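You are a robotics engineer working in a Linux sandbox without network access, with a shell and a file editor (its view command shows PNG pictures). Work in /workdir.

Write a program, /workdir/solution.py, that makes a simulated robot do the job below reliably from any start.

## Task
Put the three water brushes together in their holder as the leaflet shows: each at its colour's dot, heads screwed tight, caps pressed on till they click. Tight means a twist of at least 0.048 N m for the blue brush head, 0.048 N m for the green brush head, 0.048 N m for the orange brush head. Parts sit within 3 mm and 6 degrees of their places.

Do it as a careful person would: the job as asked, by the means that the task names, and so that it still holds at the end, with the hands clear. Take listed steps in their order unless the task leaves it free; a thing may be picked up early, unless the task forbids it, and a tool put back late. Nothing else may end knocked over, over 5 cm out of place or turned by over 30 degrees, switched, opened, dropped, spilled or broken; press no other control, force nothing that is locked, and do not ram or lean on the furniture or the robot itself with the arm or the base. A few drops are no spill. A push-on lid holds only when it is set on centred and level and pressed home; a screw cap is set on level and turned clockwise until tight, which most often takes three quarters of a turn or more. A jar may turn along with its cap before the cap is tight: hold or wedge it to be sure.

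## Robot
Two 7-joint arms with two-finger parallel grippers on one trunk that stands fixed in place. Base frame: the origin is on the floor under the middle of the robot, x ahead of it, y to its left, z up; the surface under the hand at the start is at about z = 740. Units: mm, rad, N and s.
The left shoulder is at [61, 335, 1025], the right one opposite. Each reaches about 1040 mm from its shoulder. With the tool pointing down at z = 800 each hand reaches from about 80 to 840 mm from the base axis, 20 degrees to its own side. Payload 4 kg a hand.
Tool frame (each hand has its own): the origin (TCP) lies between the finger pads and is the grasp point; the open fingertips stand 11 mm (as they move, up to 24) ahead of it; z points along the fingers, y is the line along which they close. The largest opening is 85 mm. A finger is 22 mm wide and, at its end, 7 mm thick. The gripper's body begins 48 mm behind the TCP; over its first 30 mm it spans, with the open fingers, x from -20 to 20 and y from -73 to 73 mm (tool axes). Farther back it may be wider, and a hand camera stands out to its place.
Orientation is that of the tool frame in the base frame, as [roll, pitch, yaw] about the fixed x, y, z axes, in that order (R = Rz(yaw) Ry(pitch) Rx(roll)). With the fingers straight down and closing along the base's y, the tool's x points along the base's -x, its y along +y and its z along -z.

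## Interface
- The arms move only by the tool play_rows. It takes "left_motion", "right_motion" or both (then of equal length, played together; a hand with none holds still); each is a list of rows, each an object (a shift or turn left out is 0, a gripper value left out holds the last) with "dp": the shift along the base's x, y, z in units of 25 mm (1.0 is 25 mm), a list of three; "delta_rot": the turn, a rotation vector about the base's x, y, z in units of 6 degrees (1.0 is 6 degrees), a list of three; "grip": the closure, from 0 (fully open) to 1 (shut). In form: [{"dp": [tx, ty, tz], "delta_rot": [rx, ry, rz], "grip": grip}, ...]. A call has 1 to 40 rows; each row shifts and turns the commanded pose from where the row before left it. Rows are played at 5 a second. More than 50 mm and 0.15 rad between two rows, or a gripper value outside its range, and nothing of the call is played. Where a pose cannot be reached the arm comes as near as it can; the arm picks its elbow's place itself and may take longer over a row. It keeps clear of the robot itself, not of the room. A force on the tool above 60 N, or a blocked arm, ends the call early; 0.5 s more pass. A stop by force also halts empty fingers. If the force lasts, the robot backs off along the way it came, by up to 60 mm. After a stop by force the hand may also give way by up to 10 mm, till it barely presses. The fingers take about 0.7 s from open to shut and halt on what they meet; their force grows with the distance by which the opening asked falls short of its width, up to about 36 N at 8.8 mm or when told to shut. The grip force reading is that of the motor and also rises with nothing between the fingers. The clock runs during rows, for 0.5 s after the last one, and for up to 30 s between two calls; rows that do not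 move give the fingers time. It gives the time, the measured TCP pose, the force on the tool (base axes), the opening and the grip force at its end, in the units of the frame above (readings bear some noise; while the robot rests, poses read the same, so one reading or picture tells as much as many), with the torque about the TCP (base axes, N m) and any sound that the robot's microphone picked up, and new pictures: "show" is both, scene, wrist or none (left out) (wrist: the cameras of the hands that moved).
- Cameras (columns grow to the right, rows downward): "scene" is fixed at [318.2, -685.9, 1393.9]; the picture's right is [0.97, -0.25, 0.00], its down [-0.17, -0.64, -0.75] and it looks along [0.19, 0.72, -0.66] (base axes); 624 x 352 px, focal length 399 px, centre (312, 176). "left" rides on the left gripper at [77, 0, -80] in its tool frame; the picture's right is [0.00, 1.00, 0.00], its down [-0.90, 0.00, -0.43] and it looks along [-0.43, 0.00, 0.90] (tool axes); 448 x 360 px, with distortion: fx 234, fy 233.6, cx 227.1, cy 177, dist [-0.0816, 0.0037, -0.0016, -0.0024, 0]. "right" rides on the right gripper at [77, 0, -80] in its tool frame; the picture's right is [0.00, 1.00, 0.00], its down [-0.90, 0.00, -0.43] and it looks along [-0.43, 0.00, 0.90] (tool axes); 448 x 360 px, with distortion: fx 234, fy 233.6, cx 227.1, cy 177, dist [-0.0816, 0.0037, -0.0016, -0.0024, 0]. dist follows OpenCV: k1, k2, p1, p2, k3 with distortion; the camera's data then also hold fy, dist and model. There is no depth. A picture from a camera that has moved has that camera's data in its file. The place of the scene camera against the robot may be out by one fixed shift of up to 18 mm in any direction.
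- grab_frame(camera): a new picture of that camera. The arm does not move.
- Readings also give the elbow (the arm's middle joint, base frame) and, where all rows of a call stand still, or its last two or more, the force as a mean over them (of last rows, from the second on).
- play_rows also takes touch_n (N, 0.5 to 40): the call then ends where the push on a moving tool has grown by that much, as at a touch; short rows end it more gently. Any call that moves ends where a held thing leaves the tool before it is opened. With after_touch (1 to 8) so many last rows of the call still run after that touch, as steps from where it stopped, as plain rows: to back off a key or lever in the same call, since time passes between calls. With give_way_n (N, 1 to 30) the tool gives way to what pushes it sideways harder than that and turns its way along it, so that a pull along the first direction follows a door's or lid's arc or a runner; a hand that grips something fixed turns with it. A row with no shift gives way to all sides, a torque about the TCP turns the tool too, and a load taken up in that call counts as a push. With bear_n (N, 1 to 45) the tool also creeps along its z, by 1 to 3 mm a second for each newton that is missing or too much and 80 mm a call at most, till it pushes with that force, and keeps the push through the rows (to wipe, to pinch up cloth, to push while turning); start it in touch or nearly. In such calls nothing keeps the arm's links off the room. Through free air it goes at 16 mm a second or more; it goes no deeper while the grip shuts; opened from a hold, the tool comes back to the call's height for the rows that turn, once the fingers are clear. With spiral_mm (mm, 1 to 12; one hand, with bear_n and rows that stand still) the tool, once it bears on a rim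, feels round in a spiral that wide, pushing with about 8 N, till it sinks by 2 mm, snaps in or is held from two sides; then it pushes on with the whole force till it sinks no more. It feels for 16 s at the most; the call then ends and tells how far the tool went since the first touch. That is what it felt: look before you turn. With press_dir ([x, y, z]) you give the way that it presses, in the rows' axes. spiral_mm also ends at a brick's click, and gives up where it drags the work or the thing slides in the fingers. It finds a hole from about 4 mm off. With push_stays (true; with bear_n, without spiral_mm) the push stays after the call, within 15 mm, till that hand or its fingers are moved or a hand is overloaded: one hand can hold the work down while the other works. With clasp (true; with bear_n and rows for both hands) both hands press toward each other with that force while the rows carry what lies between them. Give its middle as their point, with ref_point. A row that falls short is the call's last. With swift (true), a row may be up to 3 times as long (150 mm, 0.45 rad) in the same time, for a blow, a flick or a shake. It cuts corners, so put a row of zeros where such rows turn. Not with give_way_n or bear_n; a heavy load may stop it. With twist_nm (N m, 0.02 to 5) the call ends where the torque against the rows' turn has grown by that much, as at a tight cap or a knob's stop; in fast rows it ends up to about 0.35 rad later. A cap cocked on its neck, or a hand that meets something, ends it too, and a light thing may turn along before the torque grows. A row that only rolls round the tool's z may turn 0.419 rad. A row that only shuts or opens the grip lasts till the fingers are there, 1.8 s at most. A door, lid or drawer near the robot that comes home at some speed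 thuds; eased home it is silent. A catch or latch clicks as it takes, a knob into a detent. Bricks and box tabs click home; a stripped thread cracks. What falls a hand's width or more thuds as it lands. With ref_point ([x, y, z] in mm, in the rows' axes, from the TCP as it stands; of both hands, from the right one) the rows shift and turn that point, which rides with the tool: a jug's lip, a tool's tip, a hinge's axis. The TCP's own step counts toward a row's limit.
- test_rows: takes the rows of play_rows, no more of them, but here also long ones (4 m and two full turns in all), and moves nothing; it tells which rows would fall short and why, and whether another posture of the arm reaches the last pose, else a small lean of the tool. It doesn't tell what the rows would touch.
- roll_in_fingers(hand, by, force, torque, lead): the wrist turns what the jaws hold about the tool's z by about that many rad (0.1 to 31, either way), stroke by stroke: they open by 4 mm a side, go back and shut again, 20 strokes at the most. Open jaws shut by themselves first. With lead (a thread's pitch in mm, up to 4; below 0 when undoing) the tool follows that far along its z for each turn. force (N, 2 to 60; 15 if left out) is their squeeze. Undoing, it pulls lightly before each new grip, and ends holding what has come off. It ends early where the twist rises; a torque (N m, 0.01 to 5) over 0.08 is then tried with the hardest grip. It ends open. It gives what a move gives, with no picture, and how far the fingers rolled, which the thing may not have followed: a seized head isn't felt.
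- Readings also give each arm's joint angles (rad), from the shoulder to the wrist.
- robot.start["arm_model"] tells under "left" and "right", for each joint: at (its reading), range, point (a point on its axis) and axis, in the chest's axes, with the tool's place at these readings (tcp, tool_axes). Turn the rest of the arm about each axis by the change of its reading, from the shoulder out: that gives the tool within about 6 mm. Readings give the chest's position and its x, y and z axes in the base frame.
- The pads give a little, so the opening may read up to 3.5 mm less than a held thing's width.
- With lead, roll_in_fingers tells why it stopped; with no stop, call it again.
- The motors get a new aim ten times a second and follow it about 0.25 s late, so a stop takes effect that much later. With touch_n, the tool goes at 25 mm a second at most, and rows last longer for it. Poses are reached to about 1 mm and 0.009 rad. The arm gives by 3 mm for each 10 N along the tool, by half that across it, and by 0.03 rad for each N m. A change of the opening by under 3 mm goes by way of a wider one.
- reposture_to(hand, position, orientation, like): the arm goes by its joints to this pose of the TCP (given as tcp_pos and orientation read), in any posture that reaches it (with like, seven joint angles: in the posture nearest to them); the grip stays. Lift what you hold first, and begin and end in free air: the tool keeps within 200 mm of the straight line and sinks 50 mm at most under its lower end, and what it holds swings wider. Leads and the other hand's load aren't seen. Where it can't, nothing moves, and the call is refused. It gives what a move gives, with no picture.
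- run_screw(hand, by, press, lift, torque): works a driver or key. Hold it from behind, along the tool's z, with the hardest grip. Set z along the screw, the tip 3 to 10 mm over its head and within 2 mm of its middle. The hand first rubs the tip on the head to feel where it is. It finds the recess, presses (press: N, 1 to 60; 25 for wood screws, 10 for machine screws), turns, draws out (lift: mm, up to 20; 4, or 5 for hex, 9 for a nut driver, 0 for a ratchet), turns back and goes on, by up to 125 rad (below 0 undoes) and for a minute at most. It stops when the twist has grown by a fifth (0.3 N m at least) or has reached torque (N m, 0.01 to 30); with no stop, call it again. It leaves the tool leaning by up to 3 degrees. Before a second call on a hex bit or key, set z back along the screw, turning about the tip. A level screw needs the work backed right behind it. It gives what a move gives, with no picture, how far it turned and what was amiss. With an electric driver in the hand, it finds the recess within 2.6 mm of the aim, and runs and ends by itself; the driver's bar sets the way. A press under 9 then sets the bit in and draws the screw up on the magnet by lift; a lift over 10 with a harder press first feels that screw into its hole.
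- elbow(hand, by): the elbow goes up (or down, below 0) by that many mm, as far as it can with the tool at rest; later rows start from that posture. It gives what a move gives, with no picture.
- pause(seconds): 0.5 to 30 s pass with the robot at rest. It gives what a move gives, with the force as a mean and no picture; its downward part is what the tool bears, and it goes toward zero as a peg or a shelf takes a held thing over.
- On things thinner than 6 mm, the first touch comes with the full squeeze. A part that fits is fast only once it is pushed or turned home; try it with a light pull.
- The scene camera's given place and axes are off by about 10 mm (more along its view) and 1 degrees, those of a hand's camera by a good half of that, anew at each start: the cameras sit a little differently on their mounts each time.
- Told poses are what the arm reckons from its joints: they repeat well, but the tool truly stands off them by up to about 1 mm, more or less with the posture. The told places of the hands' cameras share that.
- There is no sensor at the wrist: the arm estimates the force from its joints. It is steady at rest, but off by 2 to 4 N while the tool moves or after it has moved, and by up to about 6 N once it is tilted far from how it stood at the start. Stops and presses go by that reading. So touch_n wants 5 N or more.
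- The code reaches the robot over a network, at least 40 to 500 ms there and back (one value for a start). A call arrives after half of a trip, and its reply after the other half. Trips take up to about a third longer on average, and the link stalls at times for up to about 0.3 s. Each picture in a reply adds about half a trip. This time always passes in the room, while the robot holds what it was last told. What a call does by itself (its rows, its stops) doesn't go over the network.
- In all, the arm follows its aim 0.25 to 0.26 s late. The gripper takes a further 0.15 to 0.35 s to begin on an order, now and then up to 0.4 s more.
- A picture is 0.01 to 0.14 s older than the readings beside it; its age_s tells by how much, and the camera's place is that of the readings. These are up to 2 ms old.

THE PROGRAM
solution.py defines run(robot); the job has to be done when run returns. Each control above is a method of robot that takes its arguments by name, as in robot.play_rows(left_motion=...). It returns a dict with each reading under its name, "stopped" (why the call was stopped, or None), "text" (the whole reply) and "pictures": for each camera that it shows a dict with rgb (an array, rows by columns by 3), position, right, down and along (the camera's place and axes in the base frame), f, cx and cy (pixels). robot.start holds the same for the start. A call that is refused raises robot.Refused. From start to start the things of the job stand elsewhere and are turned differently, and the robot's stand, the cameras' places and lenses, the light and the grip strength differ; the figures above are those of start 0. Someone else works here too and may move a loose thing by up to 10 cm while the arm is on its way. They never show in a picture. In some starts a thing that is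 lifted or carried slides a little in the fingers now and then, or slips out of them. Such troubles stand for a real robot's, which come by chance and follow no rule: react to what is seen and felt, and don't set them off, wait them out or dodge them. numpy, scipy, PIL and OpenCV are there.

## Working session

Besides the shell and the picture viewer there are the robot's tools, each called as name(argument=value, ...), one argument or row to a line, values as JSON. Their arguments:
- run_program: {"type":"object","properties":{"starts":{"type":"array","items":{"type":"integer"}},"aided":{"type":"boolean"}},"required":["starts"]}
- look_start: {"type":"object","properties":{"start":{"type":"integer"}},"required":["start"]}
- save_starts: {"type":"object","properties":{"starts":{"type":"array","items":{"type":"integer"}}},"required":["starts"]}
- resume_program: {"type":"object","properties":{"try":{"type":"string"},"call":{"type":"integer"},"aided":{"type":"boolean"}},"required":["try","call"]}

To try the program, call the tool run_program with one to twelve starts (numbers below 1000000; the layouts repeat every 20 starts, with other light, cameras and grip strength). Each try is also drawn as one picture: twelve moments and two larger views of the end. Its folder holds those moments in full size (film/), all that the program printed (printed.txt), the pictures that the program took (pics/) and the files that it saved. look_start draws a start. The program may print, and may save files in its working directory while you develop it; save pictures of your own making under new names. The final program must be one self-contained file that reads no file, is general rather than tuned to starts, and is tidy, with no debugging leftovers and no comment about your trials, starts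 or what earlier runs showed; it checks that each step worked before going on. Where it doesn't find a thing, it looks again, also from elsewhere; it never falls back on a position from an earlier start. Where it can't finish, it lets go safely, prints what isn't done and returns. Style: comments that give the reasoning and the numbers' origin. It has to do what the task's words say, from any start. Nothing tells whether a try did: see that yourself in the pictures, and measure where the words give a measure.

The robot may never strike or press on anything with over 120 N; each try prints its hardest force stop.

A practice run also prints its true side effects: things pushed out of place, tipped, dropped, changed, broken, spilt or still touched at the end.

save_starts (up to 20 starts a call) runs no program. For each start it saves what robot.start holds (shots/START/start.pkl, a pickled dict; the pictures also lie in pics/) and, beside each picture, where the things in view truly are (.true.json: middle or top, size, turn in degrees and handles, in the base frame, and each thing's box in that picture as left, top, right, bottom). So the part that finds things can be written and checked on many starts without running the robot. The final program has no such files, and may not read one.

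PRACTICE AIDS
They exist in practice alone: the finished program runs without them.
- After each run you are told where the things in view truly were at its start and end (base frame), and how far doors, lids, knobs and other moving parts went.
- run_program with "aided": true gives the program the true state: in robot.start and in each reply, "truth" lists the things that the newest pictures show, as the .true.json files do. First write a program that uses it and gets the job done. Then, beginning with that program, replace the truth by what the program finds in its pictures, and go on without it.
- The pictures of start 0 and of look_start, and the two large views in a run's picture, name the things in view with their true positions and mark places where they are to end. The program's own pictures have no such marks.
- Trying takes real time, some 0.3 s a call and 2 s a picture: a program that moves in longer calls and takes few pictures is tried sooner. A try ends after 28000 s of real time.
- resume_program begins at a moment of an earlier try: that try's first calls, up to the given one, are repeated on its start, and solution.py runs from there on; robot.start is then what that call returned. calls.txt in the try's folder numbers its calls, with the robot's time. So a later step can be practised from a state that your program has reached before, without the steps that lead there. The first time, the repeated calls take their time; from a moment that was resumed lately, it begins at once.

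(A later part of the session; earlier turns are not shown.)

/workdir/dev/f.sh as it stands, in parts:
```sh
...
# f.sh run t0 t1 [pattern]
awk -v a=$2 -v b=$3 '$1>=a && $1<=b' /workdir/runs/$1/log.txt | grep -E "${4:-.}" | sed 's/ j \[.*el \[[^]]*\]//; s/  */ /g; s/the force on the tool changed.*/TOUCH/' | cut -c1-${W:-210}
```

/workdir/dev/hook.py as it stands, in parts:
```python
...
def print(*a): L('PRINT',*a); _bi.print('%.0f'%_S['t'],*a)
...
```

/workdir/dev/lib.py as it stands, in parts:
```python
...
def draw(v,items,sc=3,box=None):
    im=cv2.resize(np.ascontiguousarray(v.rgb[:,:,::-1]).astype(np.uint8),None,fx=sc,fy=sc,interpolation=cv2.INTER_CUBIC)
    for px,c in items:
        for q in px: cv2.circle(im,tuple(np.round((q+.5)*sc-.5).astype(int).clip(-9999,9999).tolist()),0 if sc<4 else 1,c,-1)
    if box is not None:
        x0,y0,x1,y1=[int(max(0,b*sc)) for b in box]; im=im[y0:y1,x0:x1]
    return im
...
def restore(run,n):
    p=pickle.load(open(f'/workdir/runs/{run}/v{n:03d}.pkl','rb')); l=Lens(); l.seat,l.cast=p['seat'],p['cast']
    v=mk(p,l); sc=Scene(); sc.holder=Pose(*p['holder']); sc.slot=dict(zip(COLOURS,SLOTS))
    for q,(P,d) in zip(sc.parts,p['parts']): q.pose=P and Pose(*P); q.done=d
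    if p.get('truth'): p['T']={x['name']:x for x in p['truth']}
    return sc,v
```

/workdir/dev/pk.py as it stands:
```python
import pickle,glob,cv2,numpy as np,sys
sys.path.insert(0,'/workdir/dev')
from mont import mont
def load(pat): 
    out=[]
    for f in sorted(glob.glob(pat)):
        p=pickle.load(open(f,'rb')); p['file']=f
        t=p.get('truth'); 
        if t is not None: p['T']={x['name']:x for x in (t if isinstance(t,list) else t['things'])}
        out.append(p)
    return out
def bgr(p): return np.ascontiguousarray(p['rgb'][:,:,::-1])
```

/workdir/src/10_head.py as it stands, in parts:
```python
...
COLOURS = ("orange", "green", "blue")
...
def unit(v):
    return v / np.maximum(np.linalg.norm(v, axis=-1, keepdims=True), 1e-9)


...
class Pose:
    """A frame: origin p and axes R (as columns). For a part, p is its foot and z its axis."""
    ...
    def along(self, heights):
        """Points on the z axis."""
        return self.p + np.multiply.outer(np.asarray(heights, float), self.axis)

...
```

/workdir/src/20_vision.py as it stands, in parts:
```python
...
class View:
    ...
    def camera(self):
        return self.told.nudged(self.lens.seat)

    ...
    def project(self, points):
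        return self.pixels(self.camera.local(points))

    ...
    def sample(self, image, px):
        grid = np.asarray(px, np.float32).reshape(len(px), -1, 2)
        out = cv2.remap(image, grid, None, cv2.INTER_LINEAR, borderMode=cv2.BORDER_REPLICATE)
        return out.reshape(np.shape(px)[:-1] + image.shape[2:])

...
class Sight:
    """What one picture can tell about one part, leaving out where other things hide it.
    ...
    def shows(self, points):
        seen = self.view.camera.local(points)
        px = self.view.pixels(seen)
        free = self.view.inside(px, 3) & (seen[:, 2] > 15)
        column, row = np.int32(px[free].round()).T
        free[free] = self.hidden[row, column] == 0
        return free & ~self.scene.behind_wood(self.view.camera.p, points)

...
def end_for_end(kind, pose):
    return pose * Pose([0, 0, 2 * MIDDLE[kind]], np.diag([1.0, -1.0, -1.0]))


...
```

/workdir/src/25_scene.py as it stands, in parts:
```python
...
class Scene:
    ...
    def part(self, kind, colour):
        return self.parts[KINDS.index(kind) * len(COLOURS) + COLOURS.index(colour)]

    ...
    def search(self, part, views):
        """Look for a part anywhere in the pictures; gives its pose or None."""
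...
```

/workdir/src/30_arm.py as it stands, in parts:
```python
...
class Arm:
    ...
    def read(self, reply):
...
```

```bash
cd /workdir; cat >> dev/t13.py <<'E'
ims=[]
E2={(e[0],e[1],e[2],e[3]):e for e in pickle.load(open('/workdir/dev/ends.pkl','rb'))}
for r in sorted([r for r in res if r[3]=='barrel'],key=lambda r:r[5][0])[:48:4]:
    sc,v=restore(r[0],r[1]); e=E2[r[:4]]; P=Pose(e[5],e[6]); print(r[:3],round(r[4]),np.round(r[5],2))
    im=draw(v,[(v.project(P.along([95.,98.,-5.])),(255,0,255))],1); ims.append(cv2.resize(im,(336,270)))
cv2.imwrite('/workdir/pics/a.png',np.vstack([np.hstack(ims[i:i+4]) for i in (0,4,8)]))
E
python3 dev/t13.py | tail -12
```

```text
('010_start10', 22, 'blue') 148 [-0.33 -0.19 -0.17 -0.16]
('011_start4', 20, 'blue') 153 [-0.23 -0.13 -0.11 -0.1 ]
('010_start0', 38, 'green') 128 [-0.2  -0.16 -0.19 -0.21]
('010_start10', 26, 'green') 128 [-0.18 -0.16 -0.19 -0.22]
('012_start29', 16, 'blue') 143 [-0.14 -0.04 -0.06 -0.07]
('012_start28', 17, 'green') 203 [-0.1  -0.1  -0.13 -0.15]
('010_start10', 16, 'blue') 146 [-0.08 -0.02 -0.04 -0.06]
('012_start29', 15, 'green') 234 [-0.07 -0.06 -0.08 -0.11]
('010_start13', 15, 'green') 243 [-0.06 -0.08 -0.1  -0.13]
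('012_start31', 15, 'blue') 209 [-0.05 -0.02 -0.03 -0.04]
('012_start29', 20, 'blue') 145 [-0.05 -0.03 -0.03 -0.03]
('012_start21', 15, 'blue') 199 [-0.04 -0.02 -0.03 -0.04]
```

View /workdir/pics/a.png

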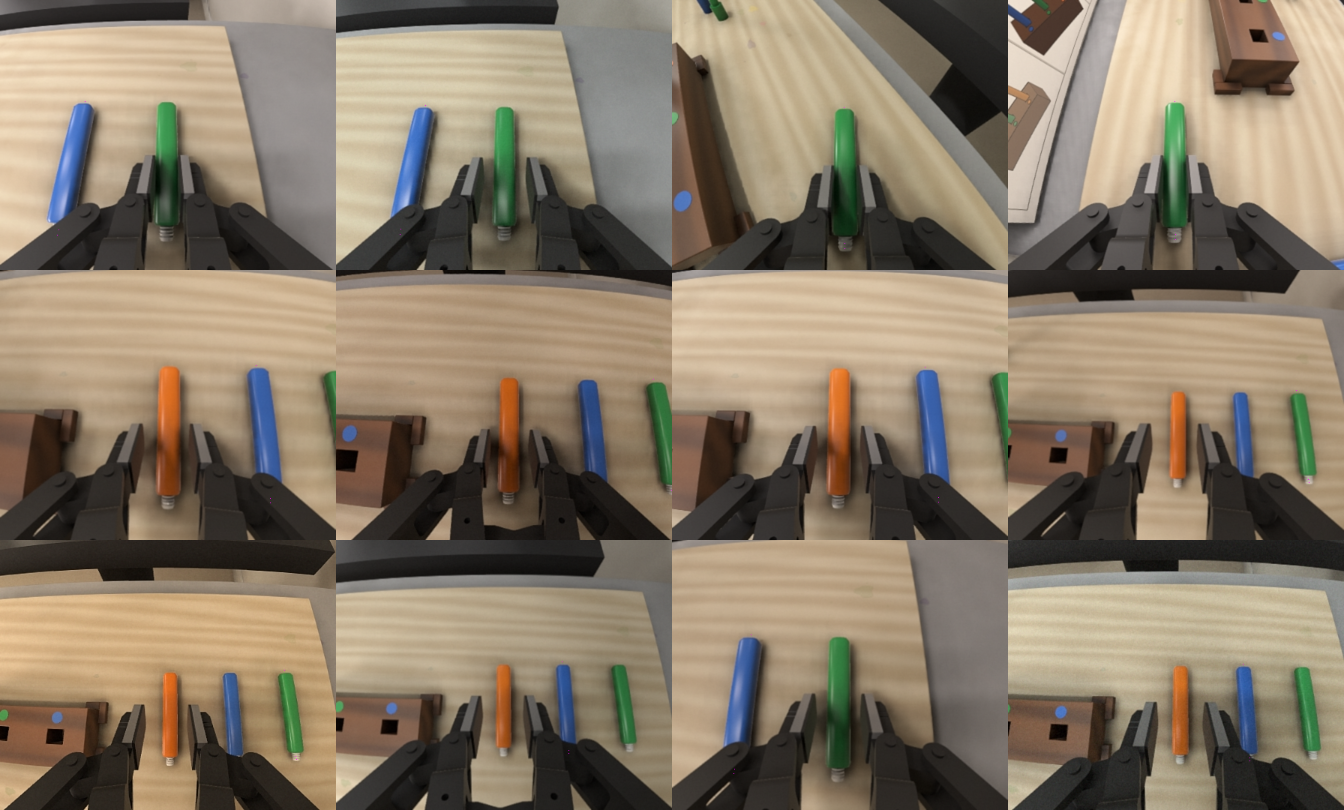

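```bash
cd /workdir; cat > dev/t13.py <<'E'
exec(open('/workdir/dev/lib.py').read())
def score(sight,end,hs,K,top):
    neck = end.along(hs)
    aside = unit(np.cross(end.axis, neck[0] - sight.view.camera.p))
    points = np.vstack([neck + mm * aside for mm in (-2.0, 0.0, 2.0, -10.0, 10.0)])
    if sight.shows(points).all():
        view, px = sight.view, sight.view.project(points); n=3*len(hs)
        if K==0: white = -5 * np.hypot(view.sample(view.red, px),view.sample(view.blue, px))
        if K==1: white = 5*(view.sample(view.blue, px)-view.sample(view.red, px)).clip(None,0.03)
        if K==2: white = 5*(view.sample(view.blue, px)).clip(None,0.03)
        return np.sort(white[:n])[-top:].mean() - white[n:].mean()
    return np.nan
res=[]
V=[([95.,96.5,98.],0,3),([96.,98.],0,3),([96.,98.],0,6),([96.,98.],1,3),([96.,98.],2,3),([96.,98.],2,6)]
for run,n,c,kind,d,p,R in pickle.load(open('/workdir/dev/ends.pkl','rb')):
    if kind!='barrel': continue
    sc,v=restore(run,n); s=Sight(sc,v,sc.part(kind,c)); P=Pose(p,R)
    res.append((c,d,[[score(s,e,*a) for a in V] for e in (P,end_for_end('barrel',P))]))
for c in COLOURS:
    for lo,hi in ((0,190),(190,500)):
        a=np.array([r[2] for r in res if r[0]==c and lo<r[1]<hi])
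        print(c,lo,'neck',(~np.isnan(a[:,0,0])).sum(),np.nanmin(a[:,0],0),np.nanpercentile(a[:,0],10,axis=0),'foot',np.nanmax(a[:,1],0),np.nanpercentile(a[:,1],90,axis=0))
E
time python3 dev/t13.py
```

```text
orange 0 neck 35 [0.47 0.45 0.4  0.67 0.54 0.46] [0.63 0.62 0.59 0.89 0.57 0.54] foot [0.06 0.05 0.02 0.08 0.07 0.03] [0.04 0.03 0.02 0.04 0.04 0.02]
orange 190 neck 53 [-0.4  -0.41 -0.82 -0.61 -0.13 -0.46] [0.52 0.5  0.34 0.67 0.46 0.32] foot [0.06 0.05 0.03 0.07 0.05 0.03] [0.03 0.03 0.02 0.04 0.04 0.02]
green 0 neck 34 [0.59 0.51 0.47 0.69 0.47 0.43] [0.64 0.62 0.56 0.84 0.56 0.5 ] foot [0.22 0.21 0.19 0.29 0.18 0.16] [0.17 0.17 0.15 0.25 0.14 0.12]
green 190 neck 51 [-0.2  -0.2  -0.69  0.73 -0.11 -0.39] [0.59 0.57 0.52 0.79 0.5  0.46] foot [0.22 0.21 0.19 0.29 0.18 0.16] [0.14 0.14 0.11 0.18 0.11 0.09]
blue 0 neck 25 [0.64 0.63 0.55 0.84 0.55 0.49] [0.66 0.64 0.6  0.86 0.57 0.53] foot [0.19 0.04 0.03 0.07 0.04 0.03] [0.05 0.04 0.01 0.06 0.03 0.01]
blue 190 neck 47 [ 0.16  0.18 -0.24  0.76  0.46  0.39] [0.62 0.59 0.5  0.8  0.53 0.45] foot [0.59 0.63 0.47 1.12 0.8  0.56] [0.05 0.04 0.01 0.05 0.03 0.02]
real	0m6.585s
user	0m6.550s
sys	0m0.228s
```

```bash
cd /workdir; n=$(grep -n "advance  blue head" runs/012_start21/log.txt | head -1 | cut -d: -f1); sed -n "$((n-3)),$((n+60))p" runs/012_start21/log.txt | sed 's/  */ /g; s/the force on the tool changed.*/TOUCH/' | cut -c1-260 | awk '/NOREACH/{c++; if(c>5) next} {print}'; grep -c PRINT runs/012_start21/log.txt; grep "take" runs/012_start21/log.txt | sed 's/  */ /g' | cut -c1-150 | sed -n 4,12p; grep test_rows runs/012_start21/calls.txt | sed -n 30,32p | cut -c1-400
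```

```text
 425.2 . l [ 484.2 -77.8 887.5 -202.8 0.6] w 29.9 F [-0.5, 0.3, 0.3] j [44, 45, 0, 69, 1, 66, -21] el [278, 128, 1322]
 426.4 . l [ 483.9 -77.7 911.7 -202.8 0.6] w 29.9 F [-0.1, -1.2, -3.1] j [44, 44, 0, 67, 1, 69, -21] el [273, 133, 1329]
 426.4 LOOK 34
 426.4 advance blue head 
 426.4 park left 
 429.6 . l [ 405.3 251.9 1023.3 -176.2 0.4] w 29.9 F [1.1, -0.1, -1.8] j [21, 8, 10, 103, -2, 69, -14] el [115, 315, 1442]
 430.9 . l [ 379.5 362.1 1051. -167.2 0.3] w 29.9 F [0.5, -1.9, 1.0] j [10, 2, 17, 104, -1, 74, -6] el [76, 333, 1445]
 430.9 NOREACH [[ 380.6 -500. 1053. -276.2 -0.2],[ 369.7 -365.5 850.5 -255. 0. ],[ 369.7 -365.5 850.5 -255. 0. ],[ 369.7 -365.5 785.5 -255. 0. ],[ 369.7 -365.5 967.4 -255. 0. ],[ 485.7 -18.2 967.4 -174.6 -0. ],[ 485.7 -18.2 883.5 -174.6 -0. ]]
 430.9 NOREACH [[ 380.6 -500. 1053. -276.2 -0.2],[ 369.7 -365.5 850.5 -255. 0. ],[ 369.7 -365.5 850.5 -255. 0. ],[ 369.7 -365.5 785.5 -255. 0. ],[ 369.7 -365.5 967.4 -255. 0. ],[485.7 -18.2 967.4 185.4 -0. ],[485.7 -18.2 883.5 185.4 -0. ]]
 430.9 NOREACH [[ 380.6 -500. 1053. -276.2 -0.2],[ 369.7 -365.5 850.5 105. 0. ],[ 369.7 -365.5 850.5 105. 0. ],[ 369.7 -365.5 785.5 105. 0. ],[ 369.7 -365.5 967.4 105. 0. ],[ 485.7 -18.2 967.4 -174.6 -0. ],[ 485.7 -18.2 883.5 -174.6 -0. ]]
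 430.9 NOREACH [[ 380.6 -500. 1053. -276.2 -0.2],[ 369.7 -365.5 850.5 105. 0. ],[ 369.7 -365.5 850.5 105. 0. ],[ 369.7 -365.5 785.5 105. 0. ],[ 369.7 -365.5 967.4 105. 0. ],[485.7 -18.2 967.4 185.4 -0. ],[485.7 -18.2 883.5 185.4 -0. ]]
 430.9 NOREACH [[ 380.6 -500. 1053. -276.2 -0.2],[ 369.7 -365.5 850.5 -210. 0. ],[ 369.7 -365.5 850.5 -210. 0. ],[ 369.7 -365.5 785.5 -210. 0. ],[ 369.7 -365.5 967.4 -210. 0. ],[ 485.7 -18.2 967.4 -174.6 -0. ],[ 485.7 -18.2 883.5 -174.6 -0. ]]
 430.9 take Plan(1.19 right [ 369.7 -365.5 785.5 105. 0. ] 30.0 stand [ 378. -358.7 785.5 90. -0. ]) blue head 
 438.0 . r [ 380.3 -499.9 1053. -276.2 -0.3] w 30.4 F [0.4, -1.8, 0.3] j [107, -10, 131, 98, 8, 76, -74] el [96, -394, 1439]
 440.4 . r [ 369.4 -365.5 850. -254.8 -0.1] w 30.4 F [-1.6, -0.5, -0.1] j [135, -25, 135, 129, 29, 37, -96] el [193, -441, 1409]
 440.4 LOOK 35
 440.4 CONF blue head ([371.4, -367.1, 784.4], 0, 0.0) ([370.0, -367.0, 784.0], -143.0, 0, 758.0) m 0.85 r 0.53
 441.6 . r [ 370.4 -365.7 850.5 -254.9 -0.1] w 30.4 F [-2.4, -0.7, -0.9] j [135, -25, 135, 129, 29, 37, -96] el [193, -441, 1409]
 442.6 . r [ 370.4 -365.6 850.5 -255.4 0.4] w 30.4 F [-0.9, -0.8, -0.4] j [136, -25, 136, 128, 30, 37, -97] el [194, -438, 1409]
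 442.6 feel right [ 370.6 -365.3 789.5 -255. 0. ] {'pace': 5.0}
 446.0 . r [ 370.8 -365.4 789.5 -255. -0. ] w 30.4 F [-1.1, -0.2, 1.0] j [145, -33, 147, 132, 42, 26, -107] el [255, -445, 1380]
 446.0 LOOK 36
 446.0 CONF blue head ([371.1, -367.0, 784.4], 0, 0.0) ([370.0, -367.0, 784.0], -143.0, 0, 758.0) m 0.87 r 0.48
 446.0 feel right [ 370.3 -365.2 785.5 -255. 0. ] 
 447.5 . r [ 370. -364.7 785.8 -255. -0. ] w 30.4 F [-0.1, -0.8, -0.3] j [146, -33, 148, 132, 43, 25, -108] el [258, -444, 1378]
 448.5 . r [ 370.1 -364.9 785.9 -255.1 0. ] w 30.4 F [-0.4, -0.8, -0.5] j [146, -33, 148, 132, 43, 25, -108] el [258, -444, 1378]
 449.4 . r [ 370.1 -364.8 785.9 -255.1 0. ] w 30.4 F [-0.5, -0.9, -0.5] j [146, -33, 148, 132, 43, 25, -108] el [258, -444, 1378]
 450.4 . r [ 371.1 -366.4 785.8 -254.6 -0.2] w 30.4 F [-1.0, 0.0, 0.8] j [145, -34, 148, 131, 42, 26, -107] el [259, -448, 1377]
 451.4 . r [ 370. -365.1 785.8 -255.1 -0. ] w 30.4 F [-0.4, -0.2, -0.2] j [146, -33, 148, 132, 43, 25, -108] el [258, -444, 1378]
 452.6 . r [ 370. -365.1 785.8 -255.1 -0. ] w 14.7 F [-0.7, -0.3, 0.1] j [146, -33, 148, 132, 43, 25, -108] el [258, -444, 1378]
 452.6 put_down right [stand] 
 454.9 . r [ 377.6 -358.2 815.5 -269.6 -0.2] w 14.7 F [0.2, 0.3, -0.2] j [144, -29, 145, 130, 33, 30, -115] el [233, -434, 1395]
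 454.9 feel right [ 378. -358.5 780.8 90. -0. ] 
 457.9 . r [ 377.7 -358.6 785.7 -270.2 0.2] w 14.7 F [-0.6, -1.1, 0.9] j [148, -33, 150, 131, 41, 25, -123] el [264, -436, 1378] stopped in row 12 (right hand): TOUCH
 459.0 . r [ 377.9 -358.6 785.7 -270.2 0.2] w 14.7 F [-0.6, -0.7, 0.3] j [148, -33, 150, 131, 41, 25, -123] el [264, -436, 1378] stopped in row 2 (right hand): TOUCH
 459.0 FELT blue head foot over seat -98.1 
 460.2 . r [ 377.8 -358.6 785.7 -270.2 0.2] w 30.4 F [-0.5, -0.6, -0.2] j [148, -33, 150, 131, 41, 25, -123] el [264, -436, 1378]
1
 169.2 take Plan(1.28 left [ 350. -296.3 785.5 15. 0. ] 30.0 mount [ 485.4 -138.2 883.5 78.3 0. ]) orange head 
 299.8 take Plan(0.61 left [ 341.3 -191.3 785.5 120. 0. ] 30.0 mount [485.5 -78.2 883.5 125. 0. ]) green head 
 430.9 take Plan(1.19 right [ 369.7 -365.5 785.5 105. 0. ] 30.0 stand [ 378. -358.7 785.5 90. -0. ]) blue head 
 461.8 take Plan(0.60 right [ 378. -360.6 787.4 90. 0. ] 30.0 stand [ 378. -360.6 787.4 90. 0. ]) blue head 
 487.8 take Plan(0.60 right [ 378. -360.6 787.4 90. 0. ] 30.0 stand [ 378. -360.6 787.4 90. 0. ]) blue head 
 511.6 take Plan(0.60 right [ 378. -360.6 787.4 90. 0. ] 30.0 stand [ 378. -360.6 787.4 90. 0. ]) blue head 
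 536.0 take Plan(0.60 right [ 378. -360.6 787.4 90. 0. ] 30.0 stand [ 378. -360.6 787.4 90. 0. ]) blue head 
 557.2 take Plan(0.60 right [ 378. -360.6 787.4 90. 0. ] 30.0 stand [ 378. -360.6 787.4 90. 0. ]) blue head 
 585.8 take Plan(0.60 right [ 378. -360.6 787.4 90. 0. ] 30.0 stand [ 378. -360.6 787.4 90. 0. ]) blue head 
170 300.3 s test_rows
171 300.4 s test_rows
182 313.7 s test_rows
```

```bash
cd /workdir; python3 - <<'E'
import pickle,numpy as np,glob
s=pickle.load(open(sorted(glob.glob('shots/*/start.pkl'))[0],'rb'))
for h in ('left','right'): print(h,np.degrees(s['arm_model'][h]['range']).round().tolist())
E
grep -E "^ *[0-9.]+ +\. r " runs/012_start21/log.txt | sed 's/  */ /g; s/ w .* j / j /' | cut -c1-120 | head -22
echo; for r in runs/01[12]_*; do python3 - $r <<'E'
import re,sys,numpy as np
J={'l':[],'r':[]}
for l in open(sys.argv[1]+'/log.txt'):
    m=re.search(r'\. ([lr]) \[.* j \[([^]]*)\]',l)
    if m: J[m[1]].append(eval(m[2]))
print(sys.argv[1][5:],*[f"{k} j1 {np.min(v,0)[0]}..{np.max(v,0)[0]} j2 {np.min(v,0)[1]} j3 {np.min(v,0)[2]}..{np.max(v,0)[2]} j5 {np.min(v,0)[4]}..{np.max(v,0)[4]} |" for k,v in J.items()])
E
done
```

```text
left [[-175.0, 175.0], [-126.0, 126.0], [-175.0, 175.0], [2.0, 145.0], [-175.0, 175.0], [-117.0, 117.0], [-175.0, 175.0]]
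right [[-175.0, 175.0], [-126.0, 126.0], [-175.0, 175.0], [2.0, 145.0], [-175.0, 175.0], [-117.0, 117.0], [-175.0, 175.0]]
 0.0 . r [ 426.6 -337.3 1098.4 -0.2 -0.1] j [119, -37, 77, 91, 36, 97, 140] el [191, -542, 1364]
 3.4 . r [ 379.8 -500.8 1059.6 -85.9 -0. ] j [88, -27, 91, 97, 27, 83, 93] el [67, -513, 1404]
 34.3 . r [457.4 -81.7 868. 9.2 -29.8] j [175, -41, 116, 127, 93, 52, 68] el [331, -338, 1347]
 37.1 . r [520.6 -73.3 906.1 9.4 9.8] j [175, -65, 100, 71, 55, 95, 125] el [439, -349, 1208]
 40.4 . r [491.3 -91.5 871. -70.9 -0.2] j [171, -52, 115, 93, 50, 69, 41] el [384, -365, 1291]
 43.9 . r [ 471.1 -83. 900.6 -160.9 0.3] j [175, -42, 124, 94, 38, 64, -42] el [337, -337, 1342]
 47.6 . r [ 490.6 -94.4 880.7 -251. -20. ] j [166, -43, 133, 96, 12, 51, -102] el [338, -385, 1336]
 50.5 . r [ 474.6 -361.1 927.1 -212.5 -11.9] j [135, -40, 123, 94, 26, 74, -50] el [259, -506, 1351]
 53.5 . r [ 372.6 -449.4 927.8 -285.6 -12. ] j [108, -19, 134, 116, 2, 53, -80] el [117, -450, 1424]
 60.9 . r [ 380.6 -500. 1053. -276.2 -0.2] j [108, -10, 132, 98, 8, 76, -74] el [97, -392, 1440]
 438.0 . r [ 380.3 -499.9 1053. -276.2 -0.3] j [107, -10, 131, 98, 8, 76, -74] el [96, -394, 1439]
 440.4 . r [ 369.4 -365.5 850. -254.8 -0.1] j [135, -25, 135, 129, 29, 37, -96] el [193, -441, 1409]
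 441.6 . r [ 370.4 -365.7 850.5 -254.9 -0.1] j [135, -25, 135, 129, 29, 37, -96] el [193, -441, 1409]
 442.6 . r [ 370.4 -365.6 850.5 -255.4 0.4] j [136, -25, 136, 128, 30, 37, -97] el [194, -438, 1409]
 446.0 . r [ 370.8 -365.4 789.5 -255. -0. ] j [145, -33, 147, 132, 42, 26, -107] el [255, -445, 1380]
 447.5 . r [ 370. -364.7 785.8 -255. -0. ] j [146, -33, 148, 132, 43, 25, -108] el [258, -444, 1378]
 448.5 . r [ 370.1 -364.9 785.9 -255.1 0. ] j [146, -33, 148, 132, 43, 25, -108] el [258, -444, 1378]
 449.4 . r [ 370.1 -364.8 785.9 -255.1 0. ] j [146, -33, 148, 132, 43, 25, -108] el [258, -444, 1378]
 450.4 . r [ 371.1 -366.4 785.8 -254.6 -0.2] j [145, -34, 148, 131, 42, 26, -107] el [259, -448, 1377]
 451.4 . r [ 370. -365.1 785.8 -255.1 -0. ] j [146, -33, 148, 132, 43, 25, -108] el [258, -444, 1378]
 452.6 . r [ 370. -365.1 785.8 -255.1 -0. ] j [146, -33, 148, 132, 43, 25, -108] el [258, -444, 1378]
 454.9 . r [ 377.6 -358.2 815.5 -269.6 -0.2] j [144, -29, 145, 130, 33, 30, -115] el [233, -434, 1395]

011_start10 l j1 -44..58 j2 8 j3 -68..57 j5 -32..109 | r j1 3..55 j2 2 j3 -38..23 j5 -32..58 |
011_start14 l j1 -3..95 j2 2 j3 -34..46 j5 -33..111 | r j1 -78..52 j2 8 j3 -80..45 j5 -31..85 |
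011_start17 l j1 -46..93 j2 7 j3 -78..97 j5 -159..135 | r j1 -9..48 j2 1 j3 -29..32 j5 -29..54 |
011_start4 l j1 -33..90 j2 4 j3 -82..21 j5 -24..105 | r j1 -58..47 j2 3 j3 -64..-3 j5 -14..84 |
011_start7 l j1 -6..95 j2 3 j3 -44..84 j5 -53..124 | r j1 -67..52 j2 6 j3 -71..32 j5 -25..82 |
011_start8 l j1 23..57 j2 2 j3 -29..37 j5 -38..47 | r j1 -19..61 j2 -8 j3 -25..57 j5 -55..42 |
012_start21 l j1 2..94 j2 1 j3 -47..41 j5 -36..100 | r j1 88..176 j2 -65 j3 77..150 j5 2..93 |
012_start22 l j1 -6..95 j2 3 j3 -33..83 j5 -52..121 | r j1 -8..59 j2 6 j3 -9..76 j5 -64..29 |
012_start23 l j1 -21..57 j2 6 j3 -60..53 j5 -41..116 | r j1 -66..60 j2 4 j3 -69..44 j5 -31..84 |
012_start25 l j1 -11..101 j2 0 j3 -57..42 j5 -40..105 | r j1 -9..72 j2 -8 j3 -16..59 j5 -55..40 |
012_start26 l j1 -8..96 j2 1 j3 -36..42 j5 -37..111 | r j1 -26..64 j2 6 j3 -36..59 j5 -54..43 |
012_start28 l j1 -52..95 j2 1 j3 -83..54 j5 -176..100 | r j1 -52..62 j2 3 j3 -45..58 j5 -55..65 |
012_start29 l j1 -49..61 j2 9 j3 -63..58 j5 -41..123 | r j1 -32..47 j2 3 j3 -52..8 j5 -21..73 |
012_start31 l j1 -47..55 j2 8 j3 -66..58 j5 -33..109 | r j1 -36..63 j2 2 j3 -57..22 j5 -18..77 |
012_start32 l j1 -20..64 j2 7 j3 -53..55 j5 -41..133 | r j1 -43..45 j2 3 j3 -51..1 j5 -14..73 |
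012_start37 l j1 -74..73 j2 8 j3 -95..59 j5 -176..131 | r j1 -31..96 j2 1 j3 -70..52 j5 -34..108 |
```

```bash
cd /workdir; python3 - <<'E'
import pickle,numpy as np,glob,os
for f in sorted(glob.glob('shots/*/start.pkl'),key=lambda f:int(''.join(c for c in f if c.isdigit()))):
    s=pickle.load(open(f,'rb'))
    print(f.split('/')[1],*[f"{h[0]} {np.round(s[h+'_tcp_pos']).astype(int).tolist()} {np.degrees(s[h+'_joint angles']).round().astype(int).tolist()}" for h in ('left','right')])
E
for r in runs/012_*; do echo $r $(grep -E "^ *0.0 +\. [lr] " $r/log.txt | sed 's/.* j / /; s/ el.*//'); done; grep -h -A3 "unwind" runs/*/log.txt | sed 's/  */ /g' | cut -c1-250 | head -12
```

```text
0 l [448, 104, 1070] [13, 21, -26, 78, 9, 83, 142] r [405, -217, 1091] [-36, 20, -74, 89, 19, 85, 141]
1 l [453, 81, 1108] [22, 22, -16, 69, 6, 90, 143] r [436, -436, 1073] [33, 17, 65, 91, -15, 82, -146]
2 l [453, 71, 1084] [21, 23, -20, 71, 8, 87, 140] r [476, -263, 1057] [-36, 34, -76, 85, 33, 87, 140]
3 l [502, 209, 1007] [-12, 28, -42, 85, 19, 74, 148] r [497, -220, 1064] [-23, 32, -63, 78, 28, 87, 141]
4 l [414, 201, 1105] [-33, 27, -82, 85, 26, 91, 132] r [492, -231, 1026] [-26, 32, -64, 85, 29, 81, 140]
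5 l [452, 84, 1051] [18, 23, -21, 78, 8, 80, 141] r [444, -314, 1040] [-50, 39, -91, 94, 39, 88, 137]
6 l [539, 68, 1070] [19, 35, -22, 55, 12, 92, 144] r [392, -240, 1106] [128, -29, 79, 92, 28, 93, 131]
7 l [429, 164, 1080] [-4, 17, -39, 84, 10, 83, 146] r [416, -196, 1081] [-29, 22, -71, 88, 21, 85, 137]
8 l [542, 42, 1071] [23, 37, -18, 51, 11, 93, 143] r [490, -391, 1028] [30, 24, 56, 89, -20, 78, -151]
9 l [501, 210, 1034] [-7, 25, -33, 82, 14, 78, 153] r [486, -244, 1073] [-29, 31, -68, 80, 28, 88, 143]
10 l [481, 355, 1019] [-44, 29, -63, 90, 27, 77, 158] r [458, -46, 1012] [27, 27, -14, 78, 6, 75, 139]
11 l [488, 240, 1028] [-14, 23, -37, 86, 14, 76, 155] r [529, -126, 1018] [7, 32, -30, 72, 16, 80, 145]
12 l [427, 171, 1074] [-5, 16, -37, 86, 10, 81, 147] r [438, -138, 1085] [-1, 20, -41, 80, 13, 85, 141]
13 l [449, 99, 1105] [15, 21, -24, 72, 8, 89, 142] r [556, -385, 1026] [23, 33, 52, 76, -25, 83, -153]
14 l [443, 123, 1052] [6, 21, -32, 83, 11, 79, 141] r [457, -294, 1054] [-44, 32, -80, 89, 32, 85, 143]
15 l [454, 69, 1061] [23, 24, -17, 75, 7, 83, 141] r [516, -357, 1031] [31, 27, 54, 84, -22, 80, -156]
16 l [412, 202, 1106] [2, 10, -21, 86, 3, 85, 156] r [444, -120, 1073] [8, 20, -29, 80, 10, 83, 142]
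17 l [537, 405, 1025] [28, 36, 68, 80, -33, 85, -142] r [452, -84, 1075] [17, 23, -23, 75, 9, 84, 141]
18 l [453, 81, 1074] [19, 23, -20, 74, 8, 84, 141] r [444, -314, 1043] [-50, 38, -91, 93, 38, 88, 137]
19 l [526, 138, 1030] [6, 30, -28, 72, 14, 81, 147] r [509, -367, 1026] [29, 25, 51, 86, -20, 78, -156]
runs/012_start21 [26, 39, -16, 48, 10, 94, 142] [119, -37, 77, 91, 36, 97, 140]
runs/012_start22 [14, 20, -23, 72, 8, 89, 144] [36, 35, 76, 87, -34, 85, -139]
runs/012_start23 [10, 22, -29, 84, 10, 77, 141] [-28, 31, -69, 79, 29, 89, 142]
runs/012_start25 [18, 35, -23, 54, 13, 93, 144] [27, 29, 59, 79, -25, 86, -149]
runs/012_start26 [12, 20, -26, 74, 9, 88, 143] [29, 24, 54, 87, -19, 79, -154]
runs/012_start28 [39, 19, -7, 84, 2, 78, 134] [28, 20, 58, 89, -17, 81, -149]
runs/012_start29 [-15, 26, -42, 87, 18, 74, 151] [-4, 31, -41, 78, 20, 78, 143]
runs/012_start31 [-23, 22, -46, 90, 17, 75, 155] [-13, 30, -50, 80, 23, 80, 144]
runs/012_start32 [-8, 26, -36, 82, 15, 77, 151] [-14, 31, -50, 84, 24, 76, 143]
runs/012_start37 [-33, 19, -69, 89, 17, 84, 143] [16, 21, -23, 72, 8, 88, 142]
 674.5 unwind left 
 678.0 . l [ 520.5 1.3 1026.4 438.6 -25.3] w 84.6 F [0.9, 0.2, -0.2] j [45, 49, -6, 40, -155, -106, -124] el [291, 111, 1299]
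 690.7 . l [ 537.1 405. 1025.3 360.1 -0.1] w 84.6 F [0.7, -1.0, -0.8] j [28, 35, 67, 80, -32, 85, -143] el [284, 221, 1364]
 690.7 PRINT Trying again: no grip on the orange cap was found.
--
 701.7 unwind left 
 705.3 . l [ 517.2 -0.7 1025. 73.6 -24.8] w 84.6 F [0.9, -0.7, 1.7] j [48, 47, 2, 45, 20, 101, 62] el [269, 107, 1314]
 716.5 . l [ 536.9 405.4 1025.7 -0.1 -0. ] w 84.6 F [1.9, -1.1, -1.7] j [28, 35, 67, 80, -32, 85, -143] el [283, 221, 1365]
 716.5 PRINT Trying again: no grip on the orange cap was found.
--
 727.8 unwind left 
 731.1 . l [ 516.9 1.3 1025.1 -291.5 -25.1] w 84.6 F [2.7, 0.5, 0.4] j [47, 44, -1, 49, 23, 97, 64] el [263, 117, 1325]
```

```bash
cd /workdir; n=$(grep -n "advance  blue head" runs/012_start31/log.txt | head -1 | cut -d: -f1); sed -n "$((n-3)),$((n+175))p" runs/012_start31/log.txt | sed 's/  */ /g; s/the force on the tool changed.*/TOUCH/' | cut -c1-230 | awk '/NOREACH/{c++; if(c%24!=1) next} {print}' | grep -v "^[ 0-9.]*\. .* w 14" | head -48
```

```text
 449.2 . l [435.8 122.1 886.3 476.9 0.1] w 29.6 F [-0.8, 1.0, 0.0] j [16, 28, -19, 103, 11, 50, 24] el [253, 282, 1396]
 450.3 . l [435.7 122.2 910.3 476.9 0.1] w 29.6 F [-1.4, 0.4, -0.9] j [15, 26, -19, 101, 10, 54, 25] el [240, 287, 1403]
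 450.3 LOOK 36
 450.3 advance blue head 
 450.3 NOREACH [[435.7 122.2 965.9 476.9 0.1],[ 407.3 -219.9 965.9 480. 0. ],[ 407.3 -219.9 850.9 480. 0. ],[ 407.3 -219.9 785.9 480. 0. ],[ 407.3 -219.9 965.9 480. 0. ],[435. 180.1 965.9 483. -0. ],[435. 180.1 883.9 483. -0. ]]
 450.3 NOREACH [[435.7 122.2 965.9 476.9 0.1],[ 407.3 -219.9 965.9 495. 0. ],[ 407.3 -219.9 850.9 495. 0. ],[ 407.3 -219.9 785.9 495. 0. ],[ 407.3 -219.9 965.9 495. 0. ],[435. 180.1 965.9 483. -0. ],[435. 180.1 883.9 483. -0. ]]
 450.3 NOREACH [[435.7 122.2 965.9 476.9 0.1],[ 407.3 -219.9 965.9 450. 0. ],[ 407.3 -219.9 850.9 450. 0. ],[ 407.3 -219.9 785.9 450. 0. ],[ 407.3 -219.9 849.9 450. 0. ],[ 384.5 -159.8 849.9 420. -0. ],[ 384.5 -159.8 785.9 420. -0
 450.3 NOREACH [[435.7 122.2 965.9 476.9 0.1],[ 407.3 -219.9 965.9 480. 0. ],[ 407.3 -219.9 850.9 480. 0. ],[ 407.3 -219.9 785.9 480. 0. ],[ 407.3 -219.9 965.9 480. 0. ],[435. 180.1 965.9 468. -0. ],[435. 180.1 883.9 468. -0. ]]
 450.3 NOREACH [[435.7 122.2 965.9 476.9 0.1],[ 407.3 -219.9 965.9 465. 0. ],[ 407.3 -219.9 850.9 465. 0. ],[ 407.3 -219.9 785.9 465. 0. ],[ 407.3 -219.9 849.9 465. 0. ],[ 384.5 -159.8 849.9 450. -0. ],[ 384.5 -159.8 785.9 450. -0
 450.3 NOREACH [[435.7 122.2 965.9 476.9 0.1],[ 407.3 -219.9 965.9 495. 0. ],[ 407.3 -219.9 850.9 495. 0. ],[ 407.3 -219.9 785.9 495. 0. ],[ 407.3 -219.9 849.9 495. 0. ],[ 384.5 -159.8 849.9 450. -0. ],[ 384.5 -159.8 785.9 450. -0
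 450.3 unwind left 
 472.9 . l [ 435.8 122. 1026.1 476.9 0.1] w 29.6 F [-0.6, 0.7, 0.3] j [14, 19, -21, 88, 7, 74, 28] el [193, 303, 1423]
 480.1 . l [ 474.2 266.2 1025.5 360.2 0.1] w 29.6 F [-1.4, 0.4, -0.2] j [-23, 22, -45, 90, 16, 75, 155] el [201, 398, 1415]
 480.1 PRINT Trying again: no grip on the blue head was found.
 480.1 advance blue head 
 480.1 find [blue head] 
 480.1 park left 
 482.5 . l [ 403. 442.1 1044.6 423.2 0.2] w 29.6 F [0.1, -0.4, 0.5] j [-43, 10, -29, 97, 5, 74, 130] el [108, 382, 1440]
 483.9 . l [ 379.7 500.4 1051.2 444.1 -0.1] w 29.6 F [-0.1, -1.0, -0.8] j [-47, 9, -22, 96, 3, 75, 120] el [99, 381, 1441]
 485.9 . r [ 412.3 -240.2 926.1 -256.2 -12.1] w 85.2 F [0.2, -1.6, 0.5] j [4, 17, 0, 112, -15, 54, -71] el [185, -327, 1426]
 485.9 LOOK 37
 487.3 . r [ 484.2 -250.3 926.6 -271.3 -11.9] w 85.2 F [-0.2, -1.5, 0.3] j [5, 23, 4, 102, -16, 55, -83] el [226, -321, 1411]
 487.3 LOOK 38
 487.3 SEARCH blue head [v37,v38] (array([ 407.3, -219.7, 783.3]), 0, '0.89') ([408.0, -221.0, 784.0], 153.0, 0, 758.0)
 487.3 take Plan(0.90 right [ 407.3 -219.7 786.3 135. 0. ] 30.0 mount [ 434.4 180.7 884.3 -162.7 -0. ]) blue head 
 489.9 . r [ 483.9 -250.1 926.8 -271.3 -11.8] w 30.0 F [-0.4, -0.5, 0.7] j [5, 23, 4, 102, -16, 55, -83] el [225, -321, 1412]
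 492.1 . r [ 407.8 -219.8 850.8 -224.6 -0.4] w 30.0 F [0.2, -1.1, 0.6] j [15, 24, -3, 118, 1, 38, -63] el [229, -291, 1408]
 492.1 LOOK 39
 492.1 CONF blue head ([407.5, -220.2, 783.3], 0, 0.0) ([408.0, -221.0, 784.0], 153.0, 0, 758.0) m 0.86 r 0.53
 493.4 . r [ 407.4 -220.5 850.8 -225.2 -0. ] w 30.0 F [0.6, -1.0, -1.0] j [16, 24, -2, 118, 2, 38, -65] el [229, -288, 1408]
 493.4 feel right [ 407.5 -220.2 790.3 -225. 0. ] {'pace': 5.0}
 496.9 . r [ 407.1 -220.3 790.1 -224.8 0.1] w 30.0 F [1.3, 1.1, -0.1] j [16, 32, -2, 122, 2, 26, -64] el [276, -273, 1381]
 496.9 LOOK 40
 496.9 CONF blue head ([407.5, -220.6, 783.3], 0, 0.0) ([408.0, -221.0, 784.0], 153.0, 0, 758.0) m 0.89 r 0.51
 496.9 feel right [ 407.5 -220.6 786.3 -225. 0. ] 
 498.4 . r [ 408. -220. 786.7 -224.8 -0. ] w 30.0 F [0.5, 0.0, 0.8] j [16, 33, -2, 121, 2, 26, -64] el [280, -271, 1379]
 499.3 . r [ 407.3 -221.2 787. -225.2 0.1] w 30.0 F [-0.8, -1.7, -0.4] j [16, 33, -2, 122, 2, 26, -64] el [279, -273, 1379]
 500.3 . r [ 407.4 -221.2 786.7 -225.2 0.1] w 30.0 F [-0.2, -1.3, -0.7] j [16, 33, -2, 122, 2, 26, -64] el [280, -272, 1379]
 501.2 . r [ 407.9 -220.2 786.4 -224.7 0. ] w 30.0 F [0.3, -0.2, -0.3] j [16, 33, -1, 121, 2, 26, -64] el [281, -271, 1378]
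 502.4 . r [ 407.6 -220.4 786.8 -225.2 0.1] w 30.0 F [-0.9, -0.2, 0.2] j [16, 33, -1, 122, 2, 25, -64] el [279, -272, 1379]
 503.5 mount right 
 508.4 LOOK 41 load blue head ([434.0, 180.4, 920.1], 0, 0.4) true ([435.0, 181.0, 921.0], -145.0, 1, 895.0)
 508.4 FOOT 1.25
 508.4 SEAT blue head [435.1 181. 855.3] nominal [434.4 180.7 855.3] true ([435.0, 181.0, 815.0], 90.0, 0, 766.0)
 508.4 feel right [ 434.9 181. 898.6 -162.7 0.1] {'pace': 5.0}
 510.4 FELT blue head foot over seat 12.9 
 515.2 feel right [ 434.9 181. 886.9 -162.7 0.1] 
 516.8 FELT blue head foot over seat 5.6 
```

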